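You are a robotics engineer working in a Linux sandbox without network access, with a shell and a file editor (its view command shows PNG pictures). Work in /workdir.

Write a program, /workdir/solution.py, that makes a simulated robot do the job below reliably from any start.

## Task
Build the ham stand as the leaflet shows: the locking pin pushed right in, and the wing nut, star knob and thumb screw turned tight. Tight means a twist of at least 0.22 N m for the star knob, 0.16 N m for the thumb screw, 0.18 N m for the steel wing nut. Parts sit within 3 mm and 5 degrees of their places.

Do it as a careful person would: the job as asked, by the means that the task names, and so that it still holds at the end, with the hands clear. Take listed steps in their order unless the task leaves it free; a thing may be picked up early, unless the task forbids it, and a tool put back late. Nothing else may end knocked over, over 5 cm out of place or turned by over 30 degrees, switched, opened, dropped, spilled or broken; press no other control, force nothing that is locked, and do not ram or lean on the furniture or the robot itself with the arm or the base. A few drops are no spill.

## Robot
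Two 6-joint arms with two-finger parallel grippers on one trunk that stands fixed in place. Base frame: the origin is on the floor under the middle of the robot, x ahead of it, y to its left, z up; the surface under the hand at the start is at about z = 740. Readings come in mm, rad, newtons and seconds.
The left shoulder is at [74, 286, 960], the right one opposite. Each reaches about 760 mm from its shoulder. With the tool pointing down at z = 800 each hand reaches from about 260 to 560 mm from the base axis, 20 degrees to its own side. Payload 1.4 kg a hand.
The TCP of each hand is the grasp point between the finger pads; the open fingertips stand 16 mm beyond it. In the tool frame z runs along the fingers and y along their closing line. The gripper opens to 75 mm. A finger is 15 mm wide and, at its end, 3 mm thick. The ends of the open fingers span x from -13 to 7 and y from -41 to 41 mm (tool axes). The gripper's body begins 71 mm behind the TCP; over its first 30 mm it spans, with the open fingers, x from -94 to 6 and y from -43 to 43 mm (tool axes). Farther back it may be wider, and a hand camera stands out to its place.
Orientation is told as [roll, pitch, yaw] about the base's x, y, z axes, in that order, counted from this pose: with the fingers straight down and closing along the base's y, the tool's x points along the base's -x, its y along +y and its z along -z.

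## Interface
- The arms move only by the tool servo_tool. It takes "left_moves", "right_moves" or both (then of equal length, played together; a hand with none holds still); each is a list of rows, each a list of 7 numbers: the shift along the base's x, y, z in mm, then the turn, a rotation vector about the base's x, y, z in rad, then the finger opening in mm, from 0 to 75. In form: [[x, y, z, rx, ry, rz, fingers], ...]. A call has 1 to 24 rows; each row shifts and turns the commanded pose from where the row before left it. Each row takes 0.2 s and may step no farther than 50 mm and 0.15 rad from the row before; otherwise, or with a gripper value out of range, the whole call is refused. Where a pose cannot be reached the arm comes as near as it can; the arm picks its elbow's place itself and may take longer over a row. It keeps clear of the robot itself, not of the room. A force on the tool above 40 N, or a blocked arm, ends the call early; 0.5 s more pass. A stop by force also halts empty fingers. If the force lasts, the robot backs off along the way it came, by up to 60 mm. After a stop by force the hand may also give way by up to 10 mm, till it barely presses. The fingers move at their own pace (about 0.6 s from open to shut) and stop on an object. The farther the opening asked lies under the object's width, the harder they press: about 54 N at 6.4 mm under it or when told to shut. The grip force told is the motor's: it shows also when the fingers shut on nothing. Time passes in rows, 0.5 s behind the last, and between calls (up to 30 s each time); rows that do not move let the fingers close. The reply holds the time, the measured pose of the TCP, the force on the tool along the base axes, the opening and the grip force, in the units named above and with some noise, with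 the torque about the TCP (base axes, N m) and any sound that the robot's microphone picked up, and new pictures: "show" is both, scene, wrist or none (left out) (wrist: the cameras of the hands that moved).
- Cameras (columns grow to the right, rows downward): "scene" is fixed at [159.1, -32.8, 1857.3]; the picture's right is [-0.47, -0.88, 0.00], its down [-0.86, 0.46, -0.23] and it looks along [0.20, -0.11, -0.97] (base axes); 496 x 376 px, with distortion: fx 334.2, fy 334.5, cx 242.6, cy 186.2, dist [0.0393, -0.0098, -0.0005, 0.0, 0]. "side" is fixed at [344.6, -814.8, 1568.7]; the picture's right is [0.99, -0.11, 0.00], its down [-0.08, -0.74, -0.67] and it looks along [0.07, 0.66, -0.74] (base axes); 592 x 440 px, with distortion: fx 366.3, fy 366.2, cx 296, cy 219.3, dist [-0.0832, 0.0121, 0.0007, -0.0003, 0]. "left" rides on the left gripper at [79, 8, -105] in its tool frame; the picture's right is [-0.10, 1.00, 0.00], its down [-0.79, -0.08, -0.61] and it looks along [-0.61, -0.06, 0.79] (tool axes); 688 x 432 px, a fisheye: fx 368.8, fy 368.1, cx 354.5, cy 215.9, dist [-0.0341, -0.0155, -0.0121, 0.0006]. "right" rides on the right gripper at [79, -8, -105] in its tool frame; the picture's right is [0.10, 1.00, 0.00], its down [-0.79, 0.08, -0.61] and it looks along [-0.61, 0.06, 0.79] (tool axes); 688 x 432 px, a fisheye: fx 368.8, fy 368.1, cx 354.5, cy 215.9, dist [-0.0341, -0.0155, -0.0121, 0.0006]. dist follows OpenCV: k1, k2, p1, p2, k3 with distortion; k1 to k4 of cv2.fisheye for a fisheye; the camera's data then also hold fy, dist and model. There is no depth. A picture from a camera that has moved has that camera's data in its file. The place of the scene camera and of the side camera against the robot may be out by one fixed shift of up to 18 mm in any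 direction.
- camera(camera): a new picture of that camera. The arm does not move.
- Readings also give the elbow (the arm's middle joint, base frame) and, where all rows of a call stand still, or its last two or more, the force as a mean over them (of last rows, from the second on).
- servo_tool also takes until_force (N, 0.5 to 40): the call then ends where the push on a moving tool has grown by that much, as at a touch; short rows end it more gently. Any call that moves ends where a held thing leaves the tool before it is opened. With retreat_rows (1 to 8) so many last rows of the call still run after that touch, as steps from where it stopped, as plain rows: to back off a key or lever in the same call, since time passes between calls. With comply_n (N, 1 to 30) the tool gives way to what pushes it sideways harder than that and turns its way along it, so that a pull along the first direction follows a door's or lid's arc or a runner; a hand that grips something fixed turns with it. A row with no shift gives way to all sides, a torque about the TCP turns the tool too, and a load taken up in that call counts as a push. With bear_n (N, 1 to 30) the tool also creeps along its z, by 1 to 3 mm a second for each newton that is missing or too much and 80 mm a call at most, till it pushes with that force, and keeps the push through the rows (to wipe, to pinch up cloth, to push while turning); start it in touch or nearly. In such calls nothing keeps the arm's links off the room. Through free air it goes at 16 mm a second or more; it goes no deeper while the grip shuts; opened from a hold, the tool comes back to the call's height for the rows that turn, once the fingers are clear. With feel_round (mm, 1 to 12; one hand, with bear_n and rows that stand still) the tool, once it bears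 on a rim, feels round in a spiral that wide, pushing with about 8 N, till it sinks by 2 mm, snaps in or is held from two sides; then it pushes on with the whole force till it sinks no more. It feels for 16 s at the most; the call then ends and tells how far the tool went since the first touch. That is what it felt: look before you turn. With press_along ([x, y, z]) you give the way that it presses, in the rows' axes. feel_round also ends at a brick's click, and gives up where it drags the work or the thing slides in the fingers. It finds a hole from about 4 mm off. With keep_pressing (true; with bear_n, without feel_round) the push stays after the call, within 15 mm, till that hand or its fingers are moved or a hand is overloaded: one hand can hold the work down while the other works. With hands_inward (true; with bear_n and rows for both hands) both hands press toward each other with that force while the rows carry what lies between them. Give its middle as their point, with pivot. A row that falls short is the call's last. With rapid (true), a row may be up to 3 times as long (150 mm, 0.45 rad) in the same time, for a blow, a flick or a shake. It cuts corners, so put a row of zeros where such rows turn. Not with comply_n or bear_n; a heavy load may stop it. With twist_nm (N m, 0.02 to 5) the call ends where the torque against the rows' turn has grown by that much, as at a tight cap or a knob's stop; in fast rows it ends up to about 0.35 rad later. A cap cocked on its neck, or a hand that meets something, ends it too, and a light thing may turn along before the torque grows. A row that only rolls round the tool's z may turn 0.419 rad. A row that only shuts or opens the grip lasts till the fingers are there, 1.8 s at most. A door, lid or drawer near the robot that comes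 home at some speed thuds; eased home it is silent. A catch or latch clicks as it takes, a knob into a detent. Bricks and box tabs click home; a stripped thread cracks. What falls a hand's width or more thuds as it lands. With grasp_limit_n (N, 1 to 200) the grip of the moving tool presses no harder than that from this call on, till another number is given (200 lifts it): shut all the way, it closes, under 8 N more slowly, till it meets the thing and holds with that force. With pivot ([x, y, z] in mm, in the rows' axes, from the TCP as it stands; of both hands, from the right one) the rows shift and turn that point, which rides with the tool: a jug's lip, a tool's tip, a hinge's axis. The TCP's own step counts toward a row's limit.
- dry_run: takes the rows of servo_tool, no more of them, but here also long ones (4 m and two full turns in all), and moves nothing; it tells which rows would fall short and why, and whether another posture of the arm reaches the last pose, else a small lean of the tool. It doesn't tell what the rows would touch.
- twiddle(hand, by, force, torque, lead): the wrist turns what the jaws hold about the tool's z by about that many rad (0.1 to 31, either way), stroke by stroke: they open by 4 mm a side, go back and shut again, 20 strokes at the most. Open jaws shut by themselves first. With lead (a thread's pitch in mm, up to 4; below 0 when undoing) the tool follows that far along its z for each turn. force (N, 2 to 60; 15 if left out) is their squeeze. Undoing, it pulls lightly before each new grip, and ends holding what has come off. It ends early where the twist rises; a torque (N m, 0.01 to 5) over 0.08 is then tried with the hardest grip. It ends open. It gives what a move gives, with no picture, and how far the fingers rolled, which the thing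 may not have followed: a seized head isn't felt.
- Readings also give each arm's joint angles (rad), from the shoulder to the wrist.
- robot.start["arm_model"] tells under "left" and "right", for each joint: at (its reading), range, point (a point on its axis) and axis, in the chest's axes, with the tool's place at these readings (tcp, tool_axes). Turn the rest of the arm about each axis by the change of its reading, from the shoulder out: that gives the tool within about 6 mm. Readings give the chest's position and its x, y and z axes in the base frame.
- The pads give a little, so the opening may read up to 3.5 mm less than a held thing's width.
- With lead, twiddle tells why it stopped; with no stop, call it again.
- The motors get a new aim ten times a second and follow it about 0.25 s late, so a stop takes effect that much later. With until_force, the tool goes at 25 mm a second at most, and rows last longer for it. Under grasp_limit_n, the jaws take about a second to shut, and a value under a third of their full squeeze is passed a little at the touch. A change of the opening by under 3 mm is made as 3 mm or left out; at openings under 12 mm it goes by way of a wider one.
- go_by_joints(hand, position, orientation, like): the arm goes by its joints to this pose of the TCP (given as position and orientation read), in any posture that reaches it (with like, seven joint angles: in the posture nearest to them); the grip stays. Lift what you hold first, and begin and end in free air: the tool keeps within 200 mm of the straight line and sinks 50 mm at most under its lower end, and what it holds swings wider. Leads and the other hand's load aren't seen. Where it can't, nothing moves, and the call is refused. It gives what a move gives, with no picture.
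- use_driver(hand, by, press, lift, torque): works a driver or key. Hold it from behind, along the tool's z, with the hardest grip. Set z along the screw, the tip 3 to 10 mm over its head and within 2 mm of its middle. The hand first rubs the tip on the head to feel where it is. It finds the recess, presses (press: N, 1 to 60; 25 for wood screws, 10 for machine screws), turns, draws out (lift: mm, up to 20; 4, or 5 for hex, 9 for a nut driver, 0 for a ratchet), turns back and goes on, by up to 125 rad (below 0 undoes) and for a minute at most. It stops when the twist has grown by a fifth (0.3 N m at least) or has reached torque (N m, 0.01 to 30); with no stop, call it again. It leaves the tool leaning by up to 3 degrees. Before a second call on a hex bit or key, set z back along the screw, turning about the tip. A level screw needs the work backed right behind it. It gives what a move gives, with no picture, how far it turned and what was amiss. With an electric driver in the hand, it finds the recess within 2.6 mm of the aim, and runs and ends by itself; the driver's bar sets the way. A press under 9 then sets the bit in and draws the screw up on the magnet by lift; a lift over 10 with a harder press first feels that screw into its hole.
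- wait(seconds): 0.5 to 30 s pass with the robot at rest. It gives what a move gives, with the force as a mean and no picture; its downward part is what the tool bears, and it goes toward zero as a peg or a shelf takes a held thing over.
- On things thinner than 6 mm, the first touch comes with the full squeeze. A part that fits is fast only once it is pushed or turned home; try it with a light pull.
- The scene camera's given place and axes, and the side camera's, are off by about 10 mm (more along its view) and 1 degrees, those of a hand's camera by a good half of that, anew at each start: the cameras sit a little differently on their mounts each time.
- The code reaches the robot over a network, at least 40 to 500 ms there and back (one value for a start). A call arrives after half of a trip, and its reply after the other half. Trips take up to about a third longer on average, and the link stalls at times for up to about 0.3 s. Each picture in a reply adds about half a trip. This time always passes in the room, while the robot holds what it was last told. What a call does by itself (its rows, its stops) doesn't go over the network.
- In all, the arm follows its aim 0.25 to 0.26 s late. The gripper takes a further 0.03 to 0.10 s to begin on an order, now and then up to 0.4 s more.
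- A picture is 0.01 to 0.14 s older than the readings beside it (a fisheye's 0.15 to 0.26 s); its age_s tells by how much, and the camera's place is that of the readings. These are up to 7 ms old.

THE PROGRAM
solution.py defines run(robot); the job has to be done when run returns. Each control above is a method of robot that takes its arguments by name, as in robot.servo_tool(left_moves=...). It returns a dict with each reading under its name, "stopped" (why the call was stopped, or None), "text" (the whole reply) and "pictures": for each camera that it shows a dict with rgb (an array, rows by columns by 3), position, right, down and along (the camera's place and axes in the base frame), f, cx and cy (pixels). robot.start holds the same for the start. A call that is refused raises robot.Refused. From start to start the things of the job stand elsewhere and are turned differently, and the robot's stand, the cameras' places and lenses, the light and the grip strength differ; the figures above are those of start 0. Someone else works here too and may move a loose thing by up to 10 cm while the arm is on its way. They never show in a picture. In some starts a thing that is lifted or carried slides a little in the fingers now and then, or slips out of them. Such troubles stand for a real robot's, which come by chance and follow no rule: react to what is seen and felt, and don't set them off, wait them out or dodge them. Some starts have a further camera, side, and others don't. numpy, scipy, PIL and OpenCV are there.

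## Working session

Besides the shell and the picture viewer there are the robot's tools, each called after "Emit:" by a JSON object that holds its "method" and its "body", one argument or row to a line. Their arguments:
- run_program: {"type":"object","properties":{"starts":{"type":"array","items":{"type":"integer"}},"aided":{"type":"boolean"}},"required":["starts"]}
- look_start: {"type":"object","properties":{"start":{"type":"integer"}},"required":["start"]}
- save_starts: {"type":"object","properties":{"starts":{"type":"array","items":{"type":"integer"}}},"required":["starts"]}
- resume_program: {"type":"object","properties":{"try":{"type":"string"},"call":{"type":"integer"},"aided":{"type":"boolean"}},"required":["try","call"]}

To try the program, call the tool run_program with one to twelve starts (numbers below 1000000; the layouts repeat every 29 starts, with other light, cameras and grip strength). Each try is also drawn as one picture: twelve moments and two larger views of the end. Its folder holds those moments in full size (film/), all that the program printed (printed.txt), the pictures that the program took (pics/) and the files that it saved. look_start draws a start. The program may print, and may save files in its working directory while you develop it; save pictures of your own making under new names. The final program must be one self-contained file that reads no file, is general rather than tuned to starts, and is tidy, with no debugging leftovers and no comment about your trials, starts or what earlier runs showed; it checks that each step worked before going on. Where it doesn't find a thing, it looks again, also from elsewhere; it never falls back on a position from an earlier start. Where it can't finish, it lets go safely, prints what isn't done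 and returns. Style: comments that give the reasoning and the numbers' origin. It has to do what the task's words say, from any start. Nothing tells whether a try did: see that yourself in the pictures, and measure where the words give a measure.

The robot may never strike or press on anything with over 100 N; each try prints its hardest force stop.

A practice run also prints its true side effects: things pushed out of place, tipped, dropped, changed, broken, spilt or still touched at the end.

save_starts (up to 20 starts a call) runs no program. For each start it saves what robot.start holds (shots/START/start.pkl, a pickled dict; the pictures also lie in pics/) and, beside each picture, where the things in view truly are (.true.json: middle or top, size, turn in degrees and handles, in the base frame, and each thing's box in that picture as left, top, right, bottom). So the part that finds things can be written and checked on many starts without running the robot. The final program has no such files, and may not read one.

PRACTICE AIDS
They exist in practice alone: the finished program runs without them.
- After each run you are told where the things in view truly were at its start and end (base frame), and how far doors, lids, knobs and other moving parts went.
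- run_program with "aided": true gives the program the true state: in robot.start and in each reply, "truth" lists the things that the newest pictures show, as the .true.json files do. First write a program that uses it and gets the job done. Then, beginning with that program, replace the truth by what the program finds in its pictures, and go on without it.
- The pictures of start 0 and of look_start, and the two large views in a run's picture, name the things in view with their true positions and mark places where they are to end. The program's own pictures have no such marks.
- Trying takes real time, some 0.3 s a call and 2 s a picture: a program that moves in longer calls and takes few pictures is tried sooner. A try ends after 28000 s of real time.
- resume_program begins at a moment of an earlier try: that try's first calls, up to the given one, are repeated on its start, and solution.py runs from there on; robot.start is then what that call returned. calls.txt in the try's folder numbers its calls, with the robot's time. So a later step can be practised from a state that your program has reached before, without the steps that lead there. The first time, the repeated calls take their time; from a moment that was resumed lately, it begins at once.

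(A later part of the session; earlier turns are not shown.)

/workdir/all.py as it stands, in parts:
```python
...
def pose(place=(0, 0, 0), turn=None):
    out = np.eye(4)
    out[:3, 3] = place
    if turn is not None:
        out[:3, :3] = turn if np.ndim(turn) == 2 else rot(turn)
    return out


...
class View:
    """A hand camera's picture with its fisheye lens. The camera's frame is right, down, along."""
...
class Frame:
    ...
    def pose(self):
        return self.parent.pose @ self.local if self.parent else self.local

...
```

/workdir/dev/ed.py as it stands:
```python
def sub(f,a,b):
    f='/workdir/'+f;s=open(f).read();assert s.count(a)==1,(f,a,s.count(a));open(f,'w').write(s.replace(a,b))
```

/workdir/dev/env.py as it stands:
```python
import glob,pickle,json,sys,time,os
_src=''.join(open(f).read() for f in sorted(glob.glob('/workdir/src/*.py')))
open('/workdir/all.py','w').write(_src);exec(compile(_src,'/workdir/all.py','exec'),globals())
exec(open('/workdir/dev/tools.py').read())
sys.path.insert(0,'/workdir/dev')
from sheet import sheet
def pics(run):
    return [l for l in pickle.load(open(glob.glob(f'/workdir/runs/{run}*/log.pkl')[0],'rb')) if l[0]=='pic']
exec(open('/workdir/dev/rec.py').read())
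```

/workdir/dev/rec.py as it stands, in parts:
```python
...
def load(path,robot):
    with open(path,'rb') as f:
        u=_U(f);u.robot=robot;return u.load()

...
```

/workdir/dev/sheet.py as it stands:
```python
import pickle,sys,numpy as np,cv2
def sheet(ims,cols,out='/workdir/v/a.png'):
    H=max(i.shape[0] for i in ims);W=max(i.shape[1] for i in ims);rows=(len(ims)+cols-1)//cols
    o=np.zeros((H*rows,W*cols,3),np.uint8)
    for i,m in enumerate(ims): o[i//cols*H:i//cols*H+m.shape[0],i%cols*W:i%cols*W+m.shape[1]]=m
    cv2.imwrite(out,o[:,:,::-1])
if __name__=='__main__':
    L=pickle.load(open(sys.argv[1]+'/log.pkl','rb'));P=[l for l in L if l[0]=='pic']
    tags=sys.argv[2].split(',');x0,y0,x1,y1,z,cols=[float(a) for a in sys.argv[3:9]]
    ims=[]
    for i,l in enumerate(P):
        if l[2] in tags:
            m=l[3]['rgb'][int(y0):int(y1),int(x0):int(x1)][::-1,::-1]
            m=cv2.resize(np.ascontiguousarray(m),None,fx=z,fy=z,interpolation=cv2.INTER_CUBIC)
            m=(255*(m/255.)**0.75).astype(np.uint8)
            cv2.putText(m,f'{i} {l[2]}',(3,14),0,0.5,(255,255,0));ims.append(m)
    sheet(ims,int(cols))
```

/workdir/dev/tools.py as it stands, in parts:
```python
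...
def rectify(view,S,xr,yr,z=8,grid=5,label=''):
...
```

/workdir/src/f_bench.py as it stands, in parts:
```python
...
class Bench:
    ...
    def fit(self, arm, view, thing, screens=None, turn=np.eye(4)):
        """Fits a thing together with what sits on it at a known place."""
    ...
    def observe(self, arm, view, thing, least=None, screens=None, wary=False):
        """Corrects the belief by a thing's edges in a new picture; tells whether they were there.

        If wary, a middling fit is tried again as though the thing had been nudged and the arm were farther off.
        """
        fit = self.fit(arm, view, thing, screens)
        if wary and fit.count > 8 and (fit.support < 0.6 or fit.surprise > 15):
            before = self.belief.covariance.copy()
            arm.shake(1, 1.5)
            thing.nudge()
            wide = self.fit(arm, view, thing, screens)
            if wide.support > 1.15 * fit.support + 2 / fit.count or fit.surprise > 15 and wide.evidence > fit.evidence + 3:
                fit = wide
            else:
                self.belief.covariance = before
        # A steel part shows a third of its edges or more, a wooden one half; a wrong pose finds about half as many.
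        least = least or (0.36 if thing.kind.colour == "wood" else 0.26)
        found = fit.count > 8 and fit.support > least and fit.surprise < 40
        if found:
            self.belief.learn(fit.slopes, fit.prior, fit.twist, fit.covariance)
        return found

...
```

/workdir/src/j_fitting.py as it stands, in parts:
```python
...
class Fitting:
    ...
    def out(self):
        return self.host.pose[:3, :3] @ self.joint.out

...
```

```bash
cd /workdir; cat src/g_search.py; cat dev/tools.py dev/show.py dev/notes.py dev/r3.py
```

```text
# ------------------------------------------------------------------ finding things

def ramp(values, low, high):
    return ((values - low) / (high - low)).clip(0, 1)


class Shot:
    """A picture with the state of the arm that took it, kept for searching."""

    def __init__(self, arm, view):
        self.arm, self.view, self.state = arm, view, (arm.motors, arm.slack)
        hand = inv(arm.camera.local)
        self.screens = [(fingers(round(2 * arm.opening) / 2), hand, 1.5), (PALM, hand, 1.5)]
        self.clear = ~(self.cover(*self.screens[0][:2]) | self.cover(*self.screens[1][:2]))
        self.camera = arm.camera.pose

    @contextlib.contextmanager
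    def revisit(self):
        """Thinks of the arm as it stood for this picture."""
        arm = self.arm
        now, (arm.motors, arm.slack) = (arm.motors, arm.slack), self.state
        arm.shake()
        yield
        arm.motors, arm.slack = now
        arm.shake()

    def cover(self, model, seen):
        """The pixels that a model covers, with a rim of 3 px."""
        mask = np.zeros(self.view.rgb.shape[:2], np.uint8)
        for solid in model.solids:
            ends = solid.points[[edge[:2] for edge in solid.edges]]
            points = apply(seen, np.linspace(ends[:, 0], ends[:, 1], 9).reshape(-1, 3))
            points = points[points[:, 2] > 5]
            if len(points):
                cv2.fillConvexPoly(mask, cv2.convexHull(self.view.project(points).astype(np.int32)), 1)
        return cv2.dilate(mask, np.ones((7, 7), np.uint8)) > 0

    def at(self, image, points):
        """Values of an image at a grid of points of the room, and whether each is in view."""
        pixels = self.view.project(apply(inv(self.camera), points))
        return sample(image, pixels), self.view.inside(pixels) & (sample(self.clear.astype(np.uint8), pixels) > 0)

    def colours(self, green):
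        """How wooden, steely and dark each pixel is against the table's green.

        Red over green exceeds the table's by 0.15 on steel and 0.45 on wood;
        green over blue by 0.4 on wood; the knob is a third as bright.
        """
        light, red, yellow = np.moveaxis(self.view.channels - green, 2, 0)
        wood = ramp(red, 0.15, 0.3) * ramp(yellow, 0.05, 0.2)
        dark = ramp(-light, 0.6, 0.95) * (1 - wood)
        return {"wood": wood, "dark": dark, "steel": ramp(red, 0.04, 0.11) * (1 - wood) * (1 - dark)}


def level_grid(low, high, cell, height):
    x, y = np.meshgrid(np.arange(low[0], high[0], cell), np.arange(low[1], high[1], cell), indexing="ij")
    return np.dstack([x, y, np.full(x.shape, height)])


class Finder:
    """Searches the table for things by colour and shape, and confirms them by their edges."""

    # Inward swing, reach, pitch and inward turn of the hand for a round of pictures. Together
    # they show each spot of the table at least twice; 1000 mm up the hand passes over everything.
    ROUND = [(60, 300, 0, -70), (45, 250, 10, -35), (25, 380, 10, 10), (-15, 350, 10, 105),
             (0, 300, 10, -20), (-15, 350, 0, -70)]

    def __init__(self, bench):
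        self.bench, self.green = bench, {}

    def station(self, arm, swing, reach, pitch, turn, height=1000):
        yaw = -arm.side * swing * DEG
        place = (60 + reach * np.cos(yaw), 300 * arm.side + reach * np.sin(yaw), height)
        return arm.solve(tool_pose(place, yaw, pitch * DEG) @ yawed(arm.side * turn * DEG))[0]

    def park(self, arm):
        goal = self.station(arm, -22, 220, 10, 0, 1020)
        if abs(arm.joints - goal).max() > 0.1:
            self.bench.travel(arm, goal)

    def round(self):
        shots = []
        for arm in self.bench.arms:
            self.park(self.bench.other(arm))
            for station in self.ROUND:
                with contextlib.suppress(Trouble):
                    self.bench.travel(arm, self.station(arm, *station), 0)  # shut fingers hide the least
                    shots.append(Shot(arm, arm.look()))
        return shots

    def calibrate(self):
        """Finds the board and learns the arms' errors from it; gives the pictures."""
        bench, shots = self.bench, self.round()
        self.find_table(shots)
        self.find_board(shots)
        for arm in bench.arms[::-1]:
            self.park(bench.other(arm))
            for _ in range(5):
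                with contextlib.suppress(Trouble):
                    bench.travel(arm, self.telling_view(arm))
                    view = arm.look()
                    bench.observe(arm, view, bench.things[BOARD])
                    shots.append(Shot(arm, view))
        for shot in shots:
            with shot.revisit():
                shot.camera = shot.arm.camera.pose
        self.find_table(shots)
        return shots

    def survey(self, shots):
        self.find_leaflet(shots)
        for kind in (HOLDER, ARM, POST, PIN, RING, REST, KNOB, SCREW, NUT):
            self.find(kind, shots)
        self.bench.floor = TABLE - 1  # a fingertip may graze it

    def find_table(self, shots):
        """The table's colour in each camera, and where that colour ends."""
        grid = level_grid((100, -900), (1100, 900), 8, TABLE)
        votes = np.zeros(grid.shape[:2])
        for arm in self.bench.arms:
            seen = [(shot, *shot.at(shot.view.channels, grid)) for shot in shots if shot.arm is arm]
            # Nothing else there has so little red in it as the table.
            middle = (abs(grid[..., :2] - (450, 0)) < (250, 450)).all(axis=-1)
            colours = np.vstack([values[ok & middle] for _, values, ok in seen])
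            self.green[arm] = np.median(colours[colours[:, 1] < np.percentile(colours[:, 1], 60)], axis=0)
            for shot, values, ok in seen:
                votes += ok * np.where(abs(values - self.green[arm])[..., 1:].max(axis=-1) < 0.07, 1, -1)
        rows, columns = np.nonzero(cv2.erode((votes > 0).astype(np.uint8), np.ones((5, 5), np.uint8)))
        self.bench.area = np.percentile(grid[rows, columns, :2], [0.2, 99.8], axis=0) + [[-16], [16]]

    def find_leaflet(self, shots):
        """It stands on a patch of table that no picture shows, facing the robot; green shows before and beside it."""
        grid, board = level_grid((100, -900), (1100, 900), 8, TABLE), self.bench.things[BOARD]
        free = np.zeros(grid.shape[:2])
        for shot in shots:
            values, ok = shot.at(shot.view.channels, grid)
            free = np.maximum(free, ok & (abs(values - self.green[shot.arm])[..., 1:].max(axis=-1) < 0.07))
        free[BOARD.model.distance(apply(inv(board.pose), grid + 10 * Z)) < 8] = 0.5
        found = []
        for yaw in np.arange(-135, -45, 2) * DEG:
            x, y, _ = np.moveaxis(apply(yawed(-yaw), level_grid((-320, -320), (321, 321), 8, 0)), -1, 0)
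            inside = (abs(x) < 206) & (y > 4) & (y < 190)
            before, beside = (abs(x) < 210) & (abs(y + 12) < 10), (abs(abs(x) - 225) < 12) & (abs(y - 40) < 50)
            scores = cv2.filter2D(free, -1, sum(sign * part / part.sum() for sign, part in ((-2, inside), (1, before), (1, beside))))
            found.append((scores.max(), yawed(yaw, grid.reshape(-1, 3)[scores.argmax()])))
        score, where = max(found, key=lambda entry: entry[0])
        if score > 1:  # of 2
            self.bench.add(LEAFLET).lay(where, 8, 0.03)

    def find_board(self, shots):
        bench = self.bench
        guess = self.candidates(BOARD, shots)[0][1]
        shots = sorted(shots, key=lambda shot: -self.share(shot, BOARD, guess))
        # Before they are calibrated, the cameras are up to 20 mm and some degrees off.
        ends = [self.weigh(BOARD, guess @ turn, shots, [10, 10, 8, 0.03, 0.03, 0.04]) for turn in BOARD.alike]
        board = bench.add(BOARD)
        bench.table.blur([15, 15, 0, 0, 0, 0.04], guess)
        board.lay(max(ends, key=lambda end: end[0])[1], 0.1, 0.0005)
        count = 0
        for shot in shots:
            if self.share(shot, BOARD, board.pose) > 0.3:
                with shot.revisit():
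                    count += bench.observe(shot.arm, shot.view, board, 0.5, shot.screens)
        if count < 3:
            raise Trouble("the board is not found")

    def telling_view(self, arm):
        """Link angles that show the board and at which the arm's pose is least sure."""
        bench, board = self.bench, self.bench.things[BOARD]
        joints = bench.rng.uniform([-0.4, -0.8, 0.7, -0.6, 0.6, -1.8], [1.1, 1.0, 2.4, 1.4, 2.5, 1.8], (3000, 6))
        tools = forward(arm.side, joints)[0]
        seen = apply(inv(tools @ arm.camera.local), board.middle[None])[:, 0]
        # The middle of the picture's free half lies 16 degrees above its centre.
        good = (unit(seen) @ (0, -0.28, 0.96) > 0.95) & (seen[:, 2] < 480) & (tools[:, 0, 3] < 520)
        joints = joints[good & (arm.solve(tools)[1] > 0.08)][:60]
        joints = joints[bench.clearance(arm, joints, arm.opening) > 20]
        if not len(joints):
            raise Trouble("no view of the board")
        doubts = []
        for angles in joints:
            slopes = arm.features(angles, np.sign(arm.joints - angles))[:, :-6]
            doubt = slopes @ bench.belief.covariance[arm.slot, arm.slot][:-6, :-6] @ slopes.T
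            lever = np.diag([1, 1, 1, 150, 150, 150]) @ jacobian(arm.side, angles)
            doubts.append(np.trace(lever @ doubt @ lever.T))
        return joints[np.argmax(doubts)]

    def viewpoints(self, arm, points, used=(), rise=55 * DEG, ignore=(), room=25):
        """(cost, link angles) of the best place for a camera to see some points from, if there is one.

        It is near, about rise above level, and far in angle from the camera places already used.
        """
        bench, rng, count, middle = self.bench, self.bench.rng, 3000, np.mean(points, axis=0)
        high, around = rng.normal(rise, 0.3, count).clip(0.1, 1.5), rng.uniform(0, 2 * np.pi, count)
        ways = np.column_stack([np.cos(high) * np.cos(around), np.cos(high) * np.sin(around), np.sin(high)])
        least = 130 + 1.2 * np.linalg.norm(points - middle, axis=1).max()
        distance = least + rng.exponential(60, count)
        right = unit(np.cross(ways, rng.normal(size=(count, 3))))
        cameras = np.tile(np.eye(4), (count, 1, 1))
        # The part of the picture that the fingers leave free lies 17 degrees above its centre.
        cameras[:, :3, :3] = np.stack([right, np.cross(right, ways), -ways], axis=-1) @ rot(-17 * DEG * X)
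        cameras[:, :3, 3] = middle + ways * distance[:, None]
        joints, reach = arm.solve(cameras @ inv(arm.camera.local))
        costs = (distance - least) / 60 + 2 * abs(high - rise) + 0.05 / reach.clip(0.01) + 0.3 * abs(joints - arm.joints).max(axis=1)
        for place in used:
            costs += 4 * (ways @ unit(place - middle)).clip(0) ** 4
        order = [k for k in np.argsort(costs) if reach[k] > 0.08][:250]
        other = bench.other(arm)
        screens = [(thing.model, thing.pose) for thing in bench.things.values() if thing not in ignore]
        screens.append((hand_body(round(other.opening)), other.pose))
        links, best = LINK_SHARES @ forward(other.side, other.joints)[1], (np.inf, None)
        for k, gap in zip(order, bench.clearance(arm, joints[order], 0) if order else ()):
            if gap > room and costs[k] < best[0]:
                eye = cameras[k, :3, 3]
                hidden = np.any([model.hides(apply(inv(where), eye), apply(inv(where), points)) for model, where in screens], axis=0)
                behind = (cdist(np.linspace(eye, middle, 12), links) < LINK_RADII).any()
                best = min(best, (costs[k] + 8 * max(hidden.mean(), behind), joints[k]), key=lambda entry: entry[0])
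        return best

    def close_looks(self, points, count, ignore=(), rise=50 * DEG):
        """Pictures of some points from near by, each from another side."""
        bench, shots = self.bench, []
        for _ in range(count + 2):
            used = [shot.camera[:3, 3] for shot in shots]
            options = [(*self.viewpoints(arm, points, used, rise, ignore), arm) for arm in bench.arms if not arm.held]
            _, joints, arm = min(options, key=lambda option: option[0])
            with contextlib.suppress(Trouble):
                if joints is not None:
                    self.park(bench.other(arm))
                    bench.travel(arm, joints, 0)
                    view = arm.look()
                    bench.scan(arm, view, ())
                    shots.append(Shot(arm, view))
            if len(shots) == count:
                break
        return shots

    def locate(self, kind):
        thing = self.bench.things[kind]
        shots = self.close_looks(apply(thing.pose, kind.skin), 2, (thing,))
        reach = kind.model.radius + 20
        if not self.find(kind, shots, thing.middle[:2] + [[-reach], [reach]]):
            raise Trouble(f"the {kind.name} is not found")
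        if kind is POST:  # its cross hole shows only from low down
            foot = kind.skin[kind.skin[:, 2] < 40]
            shots += self.close_looks(apply(thing.pose, foot), 1, (thing,), 20 * DEG)
        evidence = np.zeros(len(kind.alike))
        for shot in shots:
            with shot.revisit():
                self.bench.observe(shot.arm, shot.view, thing)
                evidence += [self.bench.fit(shot.arm, shot.view, thing, turn=turn).evidence for turn in kind.alike]
        note('alike', evidence.round(1))
        if evidence.argmax():
            thing.lay(thing.pose @ kind.alike[evidence.argmax()], 2, 2 / kind.model.radius)

    def share(self, shot, kind, where):
        return shot.at(shot.view.channels, apply(where, kind.skin)[None])[1].mean()

    def candidates(self, kind, shots, area=None):
        """Poses at which the thing's colour fills its cross-sections and ends at their rims, best first."""
        images = []
        for shot in shots:  # what is explained by a known thing says nothing
            colours = shot.colours(self.green[shot.arm])
            known = np.zeros(shot.clear.shape, np.float32)
            for other in self.bench.things.values():
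                if other.kind is not kind:
                    covered = shot.cover(other.model, inv(shot.camera) @ other.pose)
                    known = np.maximum(known, covered * (1 if other.kind is LEAFLET else colours[other.kind.colour]))
            images.append(np.dstack([colours[kind.colour], 1 - known]).astype(np.float32))
        low, high = self.bench.area if area is None else np.clip(area, *self.bench.area)
        cell = float(np.clip(kind.model.radius / 18, 2.5, 8))
        pad = int((kind.model.radius + 30) / cell)
        yaws = np.linspace(0, 2 * np.pi, int(np.clip(kind.model.radius / 2, 24, 72)), endpoint=False)
        rng, found = np.random.default_rng(0), []
        for rest in kind.rests + kind.perches:
            rest = shifted(rest, -apply(rest, kind.model.middle) * (1, 1, 0))
            levels = []
            for height in np.percentile(apply(rest, kind.skin)[:, 2], [15, 50, 85]) - 1:
                grid, total, weight = level_grid(low, high, cell, height), 0.02, 0.3
                for shot, image in zip(shots, images):
                    values, ok = shot.at(image, grid)
                    trust = ok * values[..., 1] * 300 ** 2 / ((grid - shot.camera[:3, 3]) ** 2).sum(axis=-1)
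                    total, weight = total + trust * values[..., 0], weight + trust
                local = level_grid((-pad * cell,) * 2, (pad * cell,) * 2, cell, height)
                inside = kind.model.gap(apply(inv(rest), local)) < 1.5
                away = cv2.distanceTransform((~inside).astype(np.uint8), cv2.DIST_L2, 3) * cell
                rim = (away > cell) & (away < 8 + 2 * cell)
                levels.append((np.pad((total / weight) ** 1.5, 2 * pad, constant_values=0.2).astype(np.float32),
                               [rng.permutation(local[part])[:70] for part in (inside, rim)]))
            # Only spots with much of the colour about them are worth all the turns.
            size = 2 * int(0.4 * kind.model.radius / cell) + 3
            dense = cv2.blur(sum(level for level, _ in levels), (size, size))[2 * pad:-2 * pad, 2 * pad:-2 * pad]
            dense -= 0.7 * cv2.blur(dense, (3 * size, 3 * size))
            i, j = np.unravel_index(np.argsort(-dense, axis=None)[:2500], dense.shape)
            scores = np.zeros((len(yaws), len(i)))
            for score, yaw in zip(scores, yaws):
                for level, parts in levels:
                    for sign, points in zip((1, -1), parts):
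                        steps = np.round(apply(yawed(yaw), points)[:, :2] / cell).astype(int) + 2 * pad
                        cells = (i * level.shape[1] + j)[:, None] + steps @ (level.shape[1], 1)
                        score += sign * level.ravel()[cells].mean(axis=1) / len(levels)
            for _ in range(3):
                k, n = np.unravel_index(scores.argmax(), scores.shape)
                found.append((scores[k, n], yawed(yaws[k], grid[i[n], j[n]] * (1, 1, 0)) @ rest))
                near = np.hypot(i - i[n], j - j[n]) * cell < 0.3 * kind.model.radius + 8
                for turn in kind.same:
                    twin = found[-1][1] @ turn @ inv(rest)
                    if twin[2, 2] > 0.9:
                        scores[np.outer(abs(wrap(yaws - heading(twin[:3, 0]))) < 0.7, near)] = -1
        return sorted((entry for entry in found if self.vacant(kind, entry[1])), key=lambda entry: -entry[0])

    def vacant(self, kind, where):
        """Whether a pose leaves the known things their room."""
        skin = apply(where, kind.skin)
        return all((other.model.gap(apply(inv(other.pose), skin)) < -3).mean() < 0.1
                   for other in self.bench.things.values() if other.kind is not kind)

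    def weigh(self, kind, where, shots, sigma=None):
        """Fits a guess in the three best pictures; gives the evidence and the mean of the fitted poses."""
        middle = apply(where, kind.model.middle)
        shots = sorted(shots, key=lambda shot: -self.share(shot, kind, where) / norm(shot.camera[:3, 3] - middle))[:3]
        size = max(kind.model.radius / 70, 1)
        root = adjoint(inv(where) @ pose(middle)) * (sigma or [3 * size, 3 * size, 1.5, 0.012, 0.012, 0.12 / size])
        fits = []
        for shot in shots:
            back = inv(shot.camera)
            screens = shot.screens + [(other.model, back @ other.pose, -0.3)
                                      for other in self.bench.things.values() if other.kind is not kind]
            fits.append(Fit(shot.view, kind.model, back @ where, root @ root.T, screens))
        weights = np.array([max(fit.evidence, 0) + 1e-3 for fit in fits])
        moved = where @ from_twist(weights @ [fit.twist for fit in fits] / weights.sum())
        turn = rotvec(moved[:3, :3] @ where[:3, :3].T)[2]
        where = shifted(turned(where, middle, turn * Z), (apply(moved, kind.model.middle) - middle) * (1, 1, 0))
        return sum(fit.evidence for fit in fits) / max(sum(fit.count for fit in fits), 10), where

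    def find(self, kind, shots, area=None):
        """Looks for a thing in some pictures and, if it is there, believes so."""
        guesses = self.candidates(kind, shots, area)
        best, answer, self.log = 0.1, None, []
        for score, guess in guesses[:5]:
            if score > max(0.7 * guesses[0][0], 0.1):
                for turn in kind.alike:
                    evidence, where = self.weigh(kind, guess @ turn, shots)
                    self.log.append((kind, score, evidence, where))
                    if evidence + score > best:
                        best, answer = evidence + score, where
        if answer is not None:
            self.bench.add(kind).lay(answer, 3, min(4 / kind.model.radius, 0.15))
        return answer is not None
import glob,pickle,json,sys,time,os
np.set_printoptions(precision=3,suppress=True,linewidth=200)
def overlay(view,items,z=2,crop=None,pad=15,gam=0.75,flip=True,size=None,label='',thin=1):
    """items: (model, seen, others)"""
    P=[Edges(view,m,s,o,2).pixels[::thin] for m,s,o in items]
    A=np.vstack(P+[np.zeros((0,2))])
    if crop is None:
        if len(A)==0: crop=(0,0,688,432)
        else: crop=(*np.maximum(A.min(0)-pad,0).astype(int),*np.minimum(A.max(0)+pad,view.size).astype(int))
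    x0,y0,x1,y1=crop
    if size: z=min(size[0]/(x1-x0),size[1]/(y1-y0))
    m=cv2.resize(view.rgb[y0:y1,x0:x1],None,fx=z,fy=z,interpolation=cv2.INTER_CUBIC)
    m=(255*(m/255.)**gam).astype(np.uint8)
    for k,p in enumerate(P):
        for u,v in (p-[x0,y0]+0.5)*z-0.5:
            cv2.circle(m,(int(u*8),int(v*8)),5,[(255,0,0),(0,0,255),(255,0,255),(0,255,255),(255,255,0)][k%5],-1,cv2.LINE_AA,3)
    if flip: m=np.ascontiguousarray(m[::-1,::-1])
    cv2.putText(m,str(label),(3,14),0,0.5,(255,255,0))
    return m
def rectify(view,S,xr,yr,z=8,grid=5,label=''):
    "plane z=0 of the frame S (in camera)"
    u,v=np.meshgrid(np.arange(xr[0],xr[1],1/z),np.arange(yr[1],yr[0],-1/z))
    px=view.project(apply(S,np.dstack([u,v,0*u]))).astype(np.float32)
    m=cv2.remap(view.rgb,px[...,0],px[...,1],cv2.INTER_CUBIC);m=(255*(m/255.)**.7).astype(np.uint8)
    for x in range(int(np.ceil(xr[0]/grid))*grid,xr[1],grid):
        for y in range(int(np.ceil(yr[0]/grid))*grid,yr[1],grid):
            cv2.circle(m,(int((x-xr[0])*z),int((yr[1]-y)*z)),1,(255,0,0) if x==0 or y==0 else (0,0,255),-1)
    cv2.putText(m,str(label),(3,14),0,0.5,(255,255,0));return m
# show.py RUN [kind] call... : overlays of the fits at these calls
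from env import *
run=glob.glob(f'/workdir/runs/{sys.argv[1]}*')[0];log=pickle.load(open(run+'/rec.pkl','rb'));N=pickle.load(open(run+'/notes.pkl','rb'));K=all_kinds();out=[]
args=sys.argv[2:];focus=None;cols=3;size=(480,400);pad=25;thin=1
while args and not args[0].isdigit():
    a=args.pop(0)
    if a=='big': cols=2;size=(720,560)
    elif a=='full': focus='full';cols=2;size=(688,432)
    elif a.startswith('pad'): pad=int(a[3:])
    elif a=='raw': thin=10**6
    else: focus=a
for c in map(int,args):
    notes={n[2]:n for n in N if n[0]==c}
    for name,p in log[c][2]['pictures'].items():
        v=View({**p,'rgb':cv2.imdecode(p['rgb'],-1)});items=[]
        for n in notes.values():
            items.append((K[n[2]].model,n[3],[(fingers(round(n[6]*2)/2),n[5],.5)]+[(K[o[2]].model,o[3],-.3) for o in notes.values() if o is not n]))
        crop=(0,0,688,432) if focus=='full' or not items else None
        for n,it in zip(notes.values(),items):
            if focus and focus in n[2]:
                A=Edges(v,*it,2).pixels
                if len(A): crop=(*np.maximum(A.min(0)-pad,0).astype(int),*np.minimum(A.max(0)+pad,v.size).astype(int))
        out.append(overlay(v,items,crop=crop,size=size,thin=thin,label=f'{c} '+' '.join(n[4].split(':')[1].split(' d')[0] for n in notes.values())))
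sheet(out,min(cols,len(out)))
import pickle,glob,sys
for r in sorted(glob.glob(f'/workdir/runs/{sys.argv[1]}*/notes.pkl')):
    a,b=(int(sys.argv[2]),int(sys.argv[3])) if len(sys.argv)>2 else (0,1e9)
    print(r[14:-10],' | '.join(n[4] for n in pickle.load(open(r,'rb')) if '0.00/0' not in n[4] and a<=n[0]<=b))
# r3.py RUN TAG : runs the vision of a Fitting over the recorded pictures after a checkpoint
from env import *
run,tag=sys.argv[1:3];robot=Replay(run+'*');W=load(glob.glob(f'/workdir/runs/{run}*/ck_{tag}.pkl')[0],robot);B=W.bench
base=int(sys.argv[3]);spy(B,False);t0=time.time()
for i in range(W.ckcall-base+1,len(robot.all)):
    r=robot.undo(robot.all[i][2]);robot.log=robot.all[:i+1]
    for a in B.arms:
        if a.name+'_moves' in robot.all[i][1]:
            a.read(r)
            if len(sys.argv)>4 and a is W.arm and int(sys.argv[4])<=i<=int(sys.argv[5]): print('     ',i,len(robot.all[i][1][a.name+'_moves']),tilt_err(W.thing.pose@pose(W.joint.tip),W.place(W.joint.stroke)@pose(W.joint.tip)),a.slack.round(1),(a.errors[-6:]*1000).round(1),a.force)
    for name,p in r['pictures'].items():
        a=getattr(B,name);v=View(p);n=len(NOTES)
        if a.held: W.hands.check_grip(a,v)
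        B.scan(a,v,[W.host] if a is W.arm else [W.host,W.thing])
        print(' | '.join(x[4] for x in NOTES[n:] if '0.00/0' not in x[4]),tilt_err(W.thing.pose@pose(W.joint.tip),W.place(W.joint.stroke)@pose(W.joint.tip)))
print(time.time()-t0)
```

```bash
cd /workdir; cat runs/061_start3/log.txt | head -60; python dev/notes.py 061 | head -60; ls runs/061_start3
```

```text
alike [84.7]
left [[  0.     1.     0.     0.  ]
 [  0.38   0.    -0.92 -21.2 ]
 [ -0.92   0.    -0.38  65.58]
 [  0.     0.     0.     1.  ]] 21.6
helper cost 2.630832303979863
== ck hover6 call 1254
  aimed [21.7  0.5]
enter 0 0.2 2.1
  aimed [23.   0.2]
enter 1 1.0 4.0
  aimed [23.5  0.1]
enter 2 0.6 1.4
  aimed [23.   0.4]
enter 3 0.6 2.3
  aimed [22.9  0.4]
enter 4 0.9 2.6
  aimed [21.   0.6]
enter 5 0.9 2.8
  aimed [22.2  0.5]
enter 6 0.8 2.6
  aimed [22.4  0.3]
enter 7 0.5 1.4
  aimed [21.3  0.6]
enter 8 2.0 2.9
  aimed [23.5  0.5]
enter 9 0.7 1.1
enter:1991 < run:2303 < run:2292 Trouble('the hoof ring does not go on')
calls 118 pics 0 real 192 robot 167 clock 2819.7
061_start3 l3:oard 0.66/139/5 d3.0/0.5 | l6:oard 0.51/278/5 d3.7/0.4 | l6:ring 0.54/184/2 d1.8/1.0 | l6:ring 0.54/184/0 d0.8/0.1 | l6:ring 0.58/207/10 d1.7/0.9 | l6:ring 0.60/207/2 d1.0/0.3 | l10:oard 0.61/106/3 d3.0/0.4 | l10:ring 0.66/119/15 d3.0/0.4 | l10:ring 0.69/120/2 d3.0/0.5 | l17:oard 0.66/69/1 d1.9/0.2 | l17:ring 0.71/99/4 d1.6/0.1 | l23:ring 0.66/124/7 d2.6/4.8 | l23:oard 0.62/54/1 d1.3/0.2 | l28:ring 0.67/124/0 d0.0/0.2 | l28:ight 0.30/79/1 d1.5/0.2 | l28: arm 0.63/6/0 d0.6/0.1 | r29:oard 0.56/114/0 d0.4/0.1 | r29:ight 0.56/156/12 d2.9/0.4 | r29: arm 0.58/102/4 d1.5/0.3 | r29: arm 0.64/103/3 d2.6/0.8 | r29:ring 0.41/175/11 d4.5/0.4 | r29:ring 0.46/174/4 d4.3/5.5 | l34:ring 0.66/124/0 d0.2/0.1 | l34:ight 0.43/89/6 d2.9/0.4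 | l34: arm 0.56/16/0 d0.1/0.1 | l34: arm 0.79/19/2 d1.2/2.0 | r35:oard 0.54/115/0 d0.2/0.0 | r35:ight 0.25/53/0 d0.1/0.0 | r35: arm 0.54/95/4 d2.2/0.5 | r35: arm 0.59/95/3 d3.3/1.1 | r35:ring 0.41/165/2 d0.9/0.3 | r35:ring 0.46/163/1 d1.4/5.6 | l40:ring 0.68/124/0 d0.1/0.2 | l40:ight 0.26/47/1 d1.5/0.2 | r41:oard 0.53/129/0 d0.3/0.0 | r41:ight 0.46/160/0 d0.4/0.1 | r41: arm 0.57/107/1 d0.7/0.2 | r41: arm 0.61/106/2 d1.8/1.1 | r41:ring 0.35/171/5 d3.3/0.3 | r41:ring 0.40/172/3 d3.3/5.2 | l46:ring 0.69/124/0 d0.1/0.0 | l46:ight 0.48/96/3 d1.6/0.2 | l46: arm 0.32/23/0 d0.2/0.1 | l46: arm 0.75/18/1 d1.7/0.4 | r47:oard 0.56/114/1 d0.6/0.1 | r47:ight 0.67/64/1 d0.6/0.0 | r47: arm 0.62/96/5 d1.9/0.7 | r47:ring 0.41/164/3 d1.8/0.2 | r47:ring 0.46/163/2 d1.8/5.6 | l49:ring 0.67/124/0 d0.1/0.1 | l49:ight 0.56/67/1 d0.6/0.1 | l49: arm 0.55/3/0 d0.2/0.1 | r50:oard 0.55/113/0 d0.1/0.0 | r50:ight 0.62/164/0 d0.1/0.0 | r50: arm 0.64/100/0 d0.4/0.2 | r50:ring 0.36/166/1 d1.3/0.1 | r50:ring 0.41/164/2 d1.4/5.3 | l54:ring 0.68/124/0 d0.1/0.0 | l54:ight 0.57/95/4 d1.5/0.2 | l54: arm 0.69/21/1 d0.3/0.3 | r55:oard 0.56/112/1 d0.3/0.0 | r55:ight 0.62/159/11 d0.8/0.0 | r55: arm 0.63/95/4 d0.6/0.0 | r55:ring 0.38/164/2 d1.1/0.2 | r55:ring 0.43/163/1 d1.2/4.9 | l57:ring 0.67/124/0 d0.1/0.2 | l57:ight 0.65/57/1 d0.3/0.1 | r58:oard 0.56/113/1 d0.3/0.0 | r58:ight 0.60/164/2 d0.3/0.0 | r58: arm 0.61/99/1 d0.3/0.1 | r58:ring 0.35/165/1 d1.3/0.1 | r58:ring 0.39/166/1 d1.2/5.3 | l63:ring 0.68/124/0 d0.1/0.1 | l63:ight 0.52/95/5 d1.6/0.3 | l63: arm 0.60/21/1 d0.3/0.2 | r64:oard 0.58/112/1 d0.3/0.0 | r64:ight 0.58/158/33 d1.5/0.1 | r64: arm 0.56/94/8 d0.9/0.0 | r64: arm 0.63/95/1 d1.6/0.3 | r64:ring 0.41/165/2 d0.8/0.2 | r64:ring 0.44/163/1 d1.3/5.2 | l67:ring 0.68/124/0 d0.1/0.1 | l67:ight 0.51/83/2 d0.9/0.2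 | l67: arm 0.55/14/1 d0.2/0.1 | l67: arm 0.81/15/0 d0.3/0.8 | r68:oard 0.57/111/1 d0.5/0.0 | r68:ight 0.64/64/11 d1.1/0.1 | r68: arm 0.62/100/1 d0.8/0.5 | r68:ring 0.41/165/1 d1.3/0.2 | r68:ring 0.45/164/1 d1.5/4.9 | l71:ring 0.69/124/0 d0.1/0.1 | l71:ight 0.56/105/3 d1.7/0.2 | l71: arm 0.81/19/1 d0.3/0.2 | r72:oard 0.56/112/2 d0.8/0.1 | r72:ight 0.60/159/1 d0.2/0.1 | r72: arm 0.61/94/2 d0.3/0.2 | r72:ring 0.38/163/1 d0.4/0.1 | r72:ring 0.43/160/1 d1.0/5.3 | l74:ring 0.66/124/0 d0.1/0.2 | l74:ight 0.66/60/1 d1.1/0.2 | r75:oard 0.56/111/0 d0.1/0.0 | r75:ight 0.58/161/10 d0.8/0.0 | r75: arm 0.57/97/5 d0.4/0.1 | r75: arm 0.64/98/1 d0.8/1.3 | r75:ring 0.34/164/2 d1.1/0.1 | r75:ring 0.38/165/1 d1.5/5.2 | l79:ring 0.68/124/0 d0.3/0.2 | l79:ight 0.58/93/2 d1.0/0.2 | l79: arm 0.74/18/1 d0.2/0.2 | r80:oard 0.58/110/0 d0.2/0.0 | r80:ight 0.61/158/10 d1.0/0.1 | r80: arm 0.62/93/1 d0.3/0.1 | r80:ring 0.40/163/2 d0.6/0.2 | r80:ring 0.44/161/1 d1.4/5.3 | l82:ring 0.67/124/0 d0.2/0.3 | l82:ight 0.69/48/0 d0.5/0.1 | r83:oard 0.54/110/1 d0.3/0.0 | r83:ight 0.56/162/18 d0.8/0.0 | r83: arm 0.55/97/7 d0.5/0.1 | r83: arm 0.65/96/1 d0.9/1.1 | r83:ring 0.35/165/2 d1.3/0.1 | r83:ring 0.39/166/1 d1.4/5.0 | l86:ring 0.67/124/0 d0.1/0.0 | l86:ight 0.58/97/4 d1.4/0.2 | l86: arm 0.67/21/1 d0.2/0.2 | r87:oard 0.58/108/1 d0.6/0.1 | r87:ight 0.58/156/32 d1.6/0.1 | r87: arm 0.60/92/7 d0.6/0.1 | r87:ring 0.40/163/1 d0.3/0.1 | r87:ring 0.45/160/1 d1.2/5.2 | l89:ring 0.68/124/0 d0.1/0.1 | l89:ight 0.68/65/0 d0.4/0.1 | l89: arm 0.74/3/0 d0.0/0.0 | r90:oard 0.53/109/3 d0.4/0.1 | r90:ight 0.48/159/23 d1.0/0.0 | r90: arm 0.44/95/8 d0.8/0.1 | r90: arm 0.63/94/1 d1.1/1.0 | r90:ring 0.39/165/1 d1.7/0.1 | r90:ring 0.44/163/2 d1.7/5.1 | l96:ring 0.66/124/0 d0.1/0.1 | l96:ight 0.52/93/2 d1.2/0.1 | l96: arm 0.68/18/2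 d0.5/0.7 | r97:oard 0.53/106/0 d0.4/0.0 | r97:ight 0.57/154/8 d1.2/0.2 | r97: arm 0.62/89/5 d0.9/0.0 | r97:ring 0.37/164/2 d1.0/0.1 | r97:ring 0.41/162/1 d1.0/4.9 | l99:ring 0.70/124/0 d0.1/0.0 | l99:ight 0.65/78/1 d1.3/0.1 | l99: arm 0.82/9/0 d0.2/0.1 | r100:oard 0.55/107/1 d0.4/0.1 | r100:ight 0.58/156/14 d0.9/0.1 | r100: arm 0.60/92/4 d0.5/0.1 | r100: arm 0.63/92/0 d0.9/0.6 | r100:ring 0.39/164/2 d1.4/0.1 | r100:ring 0.43/161/1 d1.3/5.1 | l106:ring 0.68/124/0 d0.0/0.1 | l106:ight 0.66/85/1 d0.4/0.1 | l106: arm 0.84/14/0 d0.1/0.1 | r107:oard 0.52/106/0 d0.1/0.0 | r107:ight 0.58/151/6 d0.6/0.1 | r107: arm 0.60/87/1 d0.2/0.0 | r107: arm 0.61/87/0 d0.5/0.4 | r107:ring 0.38/164/1 d1.1/0.1 | r107:ring 0.44/161/1 d0.9/5.1 | l109:ring 0.64/124/0 d0.1/0.1 | l109:ight 0.71/58/1 d0.9/0.1 | r110:oard 0.53/105/0 d0.1/0.0 | r110:ight 0.59/155/2 d0.4/0.1 | r110: arm 0.61/91/0 d0.1/0.0 | r110:ring 0.36/166/1 d1.0/0.0 | r110:ring 0.41/166/1 d1.3/5.0 | l115:ring 0.67/124/0 d0.1/0.1 | l115:ight 0.66/101/1 d0.9/0.1 | l115: arm 0.75/23/0 d0.2/0.1 | r116:oard 0.55/103/1 d0.4/0.1 | r116:ight 0.59/149/1 d0.3/0.0 | r116: arm 0.58/85/0 d0.2/0.0 | r116: arm 0.58/85/0 d0.6/0.3 | r116:ring 0.37/164/1 d0.9/0.0 | r116:ring 0.42/161/1 d1.0/5.2
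calls.txt
ck_hover6.pkl
film
film.png
log.txt
notes.pkl
pics
printed.txt
rec.pkl
solution.py
```

```bash
cd /workdir; export OMP_NUM_THREADS=1; python dev/show.py 061 big ring 34 35 40 41
```

```text
(no output)
```

View /workdir/v/a.png

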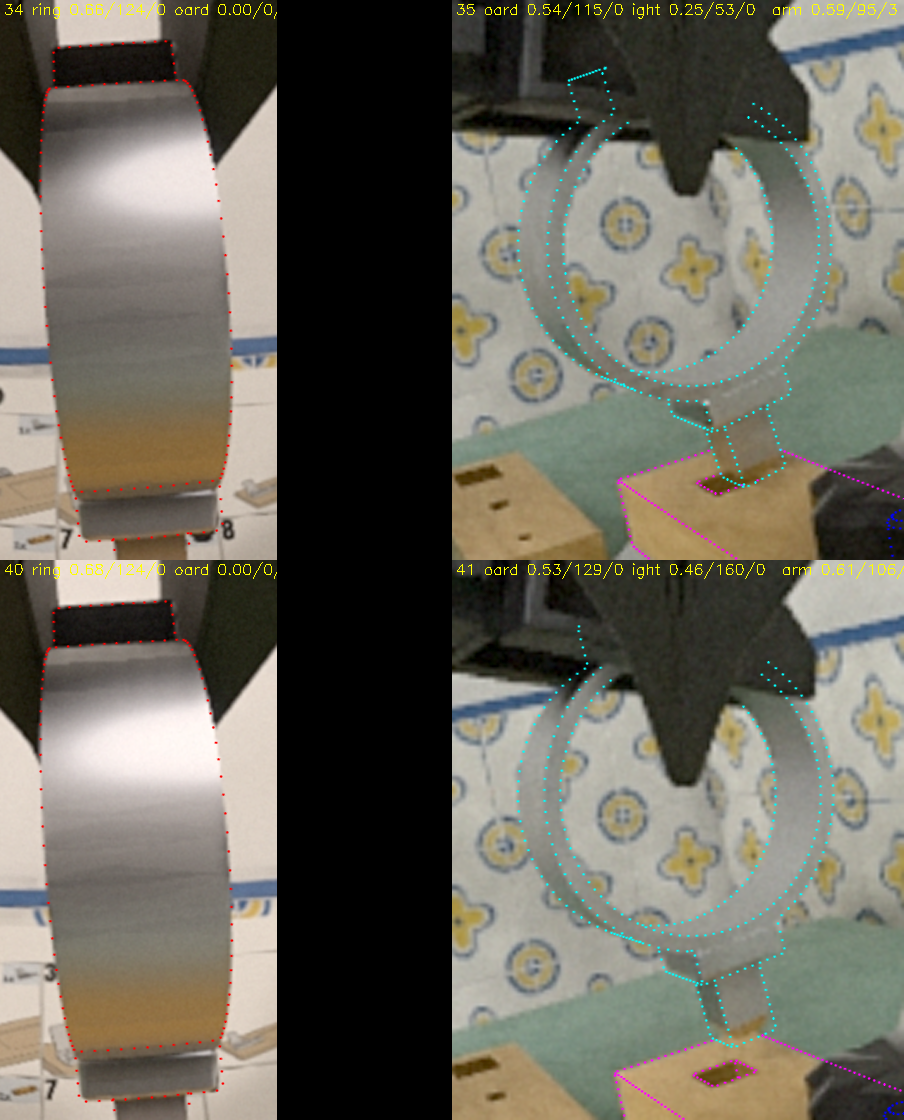

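```bash
cd /workdir; export OMP_NUM_THREADS=1; cat dev/ed.py dev/env.py; python - <<'E'
import sys;sys.path.insert(0,'dev')
from ed import sub
sub('src/f_bench.py',"if wide.support > 1.15 * fit.support + 2 / fit.count or fit.surprise > 15 and wide.evidence > fit.evidence + 3:","if wide.evidence > fit.evidence + 2 + 0.02 * fit.count:")
E
python dev/r3.py 061 hover6 1228 | head -24; python dev/show.py 061 big raw ring pad0 41 
```

```text
def sub(f,a,b):
    f='/workdir/'+f;s=open(f).read();assert s.count(a)==1,(f,a,s.count(a));open(f,'w').write(s.replace(a,b))
import glob,pickle,json,sys,time,os
_src=''.join(open(f).read() for f in sorted(glob.glob('/workdir/src/*.py')))
open('/workdir/all.py','w').write(_src);exec(compile(_src,'/workdir/all.py','exec'),globals())
exec(open('/workdir/dev/tools.py').read())
sys.path.insert(0,'/workdir/dev')
from sheet import sheet
def pics(run):
    return [l for l in pickle.load(open(glob.glob(f'/workdir/runs/{run}*/log.pkl')[0],'rb')) if l[0]=='pic']
exec(open('/workdir/dev/rec.py').read())
l28:ring 0.67/124/0 d0.0/0.2 | l28:ight 0.30/79/1 d1.5/0.2 | l28: arm 0.63/6/0 d0.6/0.1 [-0.3  1.8  7.4  1.4 -0.4  0.8]
r29:oard 0.56/114/0 d0.4/0.1 | r29:ight 0.56/156/12 d2.9/0.4 | r29: arm 0.58/102/4 d1.5/0.3 | r29: arm 0.64/103/3 d2.6/0.8 | r29:ring 0.41/175/8 d4.9/0.4 | r29:ring 0.46/173/5 d4.7/5.5 [ 4.3 -1.5  4.7  1.  -6.6  0.8]
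l34:ring 0.67/113/2 d2.1/1.0 | l34:ight 0.49/74/8 d3.9/0.5 | l34: arm 0.60/18/1 d0.8/0.3 | l34: arm 0.79/20/1 d0.5/1.6 [ 7.9 -2.   1.4 -0.5 -9.3  0.6]
r35:oard 0.54/114/1 d1.8/0.2 | r35:ight 0.69/65/17 d2.6/0.6 | r35: arm 0.60/99/2 d1.8/0.7 | r35:ring 0.45/162/2 d0.9/0.7 | r35:ring 0.45/161/1 d1.3/0.9 [ 6.6 -1.9  0.7 -0.8 -8.2  1.1]
l40:ring 0.65/113/1 d0.2/0.8 | l40:ight 0.53/45/8 d3.6/0.5 [ 6.8 -3.1 10.1 -1.1 -6.  -0.7]
r41:oard 0.51/129/1 d0.5/0.2 | r41:ight 0.59/170/2 d0.5/0.1 | r41: arm 0.61/106/1 d0.8/0.2 | r41:ring 0.39/166/2 d1.1/0.9 | r41:ring 0.40/166/1 d1.7/1.2 [ 5.8 -3.3 10.1 -1.  -4.9 -0.7]
l46:ring 0.69/113/1 d0.2/1.1 | l46:ight 0.54/99/2 d1.3/0.2 | l46: arm 0.76/17/1 d0.6/0.1 [ 9.5 -0.5  1.5 -0.3 -7.3  0.5]
r47:oard 0.52/124/1 d0.4/0.0 | r47:ight 0.51/165/41 d1.8/0.0 | r47: arm 0.30/100/5 d1.4/0.1 | r47: arm 0.65/100/1 d2.0/1.3 | r47:ring 0.45/162/3 d1.6/1.0 | r47:ring 0.46/161/1 d1.6/1.1 [ 9.8 -1.2  1.  -0.2 -4.9  0. ]
l49:ring 0.66/113/1 d0.2/1.1 | l49:ight 0.56/68/1 d0.8/0.1 | l49: arm 0.61/4/0 d0.2/0.1 [ 7.7 -0.3  7.7 -0.  -6.1 -0.1]
r50:oard 0.55/113/2 d1.3/0.2 | r50:ight 0.52/165/1 d0.3/0.1 | r50: arm 0.65/101/0 d0.3/0.0 | r50:ring 0.41/164/3 d1.5/1.2 | r50:ring 0.42/164/1 d1.9/1.4 [ 6.5 -0.5  7.9 -0.  -5.  -0.1]
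l54:ring 0.65/113/1 d0.5/1.3 | l54:ight 0.55/94/3 d1.3/0.2 | l54: arm 0.66/18/1 d0.7/0.2 [ 9.6 -0.3  1.  -0.8 -7.2  0.5]
r55:oard 0.56/112/0 d0.2/0.0 | r55:ight 0.51/161/6 d0.6/0.1 | r55: arm 0.63/97/5 d0.8/0.1 | r55:ring 0.42/162/5 d1.7/1.4 | r55:ring 0.43/163/0 d1.9/1.8 [ 7.3 -0.3  0.7 -0.8 -5.9  0.6]
l57:ring 0.66/113/1 d0.7/1.1 | l57:ight 0.66/56/1 d0.5/0.1 [ 8.   0.1  9.4 -0.4 -6.3 -0.1]
r58:oard 0.56/113/0 d0.1/0.0 | r58:ight 0.52/166/3 d0.4/0.0 | r58: arm 0.64/102/1 d0.4/0.1 | r58:ring 0.39/166/3 d1.5/0.9 | r58:ring 0.39/166/1 d1.7/1.2 [ 6.7  0.1  9.3 -0.4 -5.3 -0.2]
l63:ring 0.68/113/1 d0.6/1.1 | l63:ight 0.52/93/3 d1.3/0.2 | l63: arm 0.58/19/1 d0.4/0.1 | l63: arm 0.83/20/1 d0.6/1.5 [ 7.6 -1.9  0.9 -0.7 -8.4  0.5]
r64:oard 0.58/112/0 d0.2/0.0 | r64:ight 0.67/64/2 d0.9/0.0 | r64: arm 0.64/96/2 d1.2/0.4 | r64:ring 0.43/162/2 d0.8/0.9 | r64:ring 0.44/163/0 d1.1/1.2 [ 6.  -1.7  0.9 -0.7 -7.2  0.6]
l67:ring 0.67/113/1 d0.3/1.0 | l67:ight 0.55/84/2 d1.0/0.2 | l67: arm 0.78/15/0 d0.2/0.1 [ 5.6  1.1  5.2  0.5 -7.4  0.2]
r68:oard 0.57/112/0 d0.3/0.0 | r68:ight 0.61/163/1 d0.5/0.0 | r68: arm 0.62/99/1 d0.4/0.2 | r68:ring 0.44/162/3 d0.5/1.3 | r68:ring 0.45/163/0 d0.9/1.6 [ 4.2  0.9  4.9  0.5 -6.   0.2]
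l71:ring 0.68/113/1 d0.2/0.9 | l71:ight 0.58/101/3 d1.2/0.2 | l71: arm 0.81/19/0 d0.1/0.1 [ 9.3 -0.   1.1 -0.4 -7.2  0.2]
r72:oard 0.56/112/1 d0.4/0.0 | r72:ight 0.63/161/6 d0.6/0.0 | r72: arm 0.61/96/2 d0.3/0.1 | r72:ring 0.43/160/1 d0.4/0.8 | r72:ring 0.43/160/0 d0.4/0.9 [ 8.4 -0.1  0.9 -0.4 -6.3  0.1]
l74:ring 0.62/113/1 d0.1/0.9 | l74:ight 0.65/59/2 d1.3/0.2 [ 7.9 -0.1  9.8 -0.4 -6.7 -0.1]
r75:oard 0.56/111/1 d0.4/0.1 | r75:ight 0.55/163/22 d1.1/0.0 | r75: arm 0.55/99/5 d0.4/0.1 | r75: arm 0.64/100/1 d0.8/1.4 | r75:ring 0.38/166/2 d1.1/0.8 | r75:ring 0.38/166/1 d1.6/1.2 [ 8.  -0.7  9.5 -0.5 -4.6 -0.4]
l79:ring 0.66/113/1 d0.2/1.0 | l79:ight 0.47/93/1 d0.9/0.1 | l79: arm 0.71/16/3 d1.1/0.4 [10.9 -0.3  1.2 -0.4 -6.3  0.5]
r80:oard 0.58/109/0 d0.5/0.1 | r80:ight 0.51/159/9 d1.4/0.2 | r80: arm 0.64/95/4 d1.0/0.2 | r80:ring 0.44/160/4 d0.8/1.2 | r80:ring 0.45/162/0 d0.8/1.3 [ 9.  -0.3  0.8 -0.5 -5.3  0.7]
```

```bash
cd /workdir; export OMP_NUM_THREADS=1; cat > dev/q1.py <<'E'
from env import *
run=glob.glob('/workdir/runs/061*')[0];log=pickle.load(open(run+'/rec.pkl','rb'));N=pickle.load(open(run+'/notes.pkl','rb'));out=[]
for c in (29,41,50):
    n=[n for n in N if n[0]==c and 'ring' in n[2]][-1];p=log[c][2]['pictures']['right'];v=View({**p,'rgb':cv2.imdecode(p['rgb'],-1)})
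    out.append(rectify(v,n[3]@pose((6,0,0),np.array([[0,0,1],[1,0,0],[0,1,0.]])),(-20,20),(-28,15),10))
    out.append(rectify(v,n[3]@pose((-6,0,0),np.array([[0,0,1],[1,0,0],[0,1,0.]])),(-20,20),(-28,15),10))
sheet(out,3)
E
python dev/q1.py
```

```text
(no output)
```

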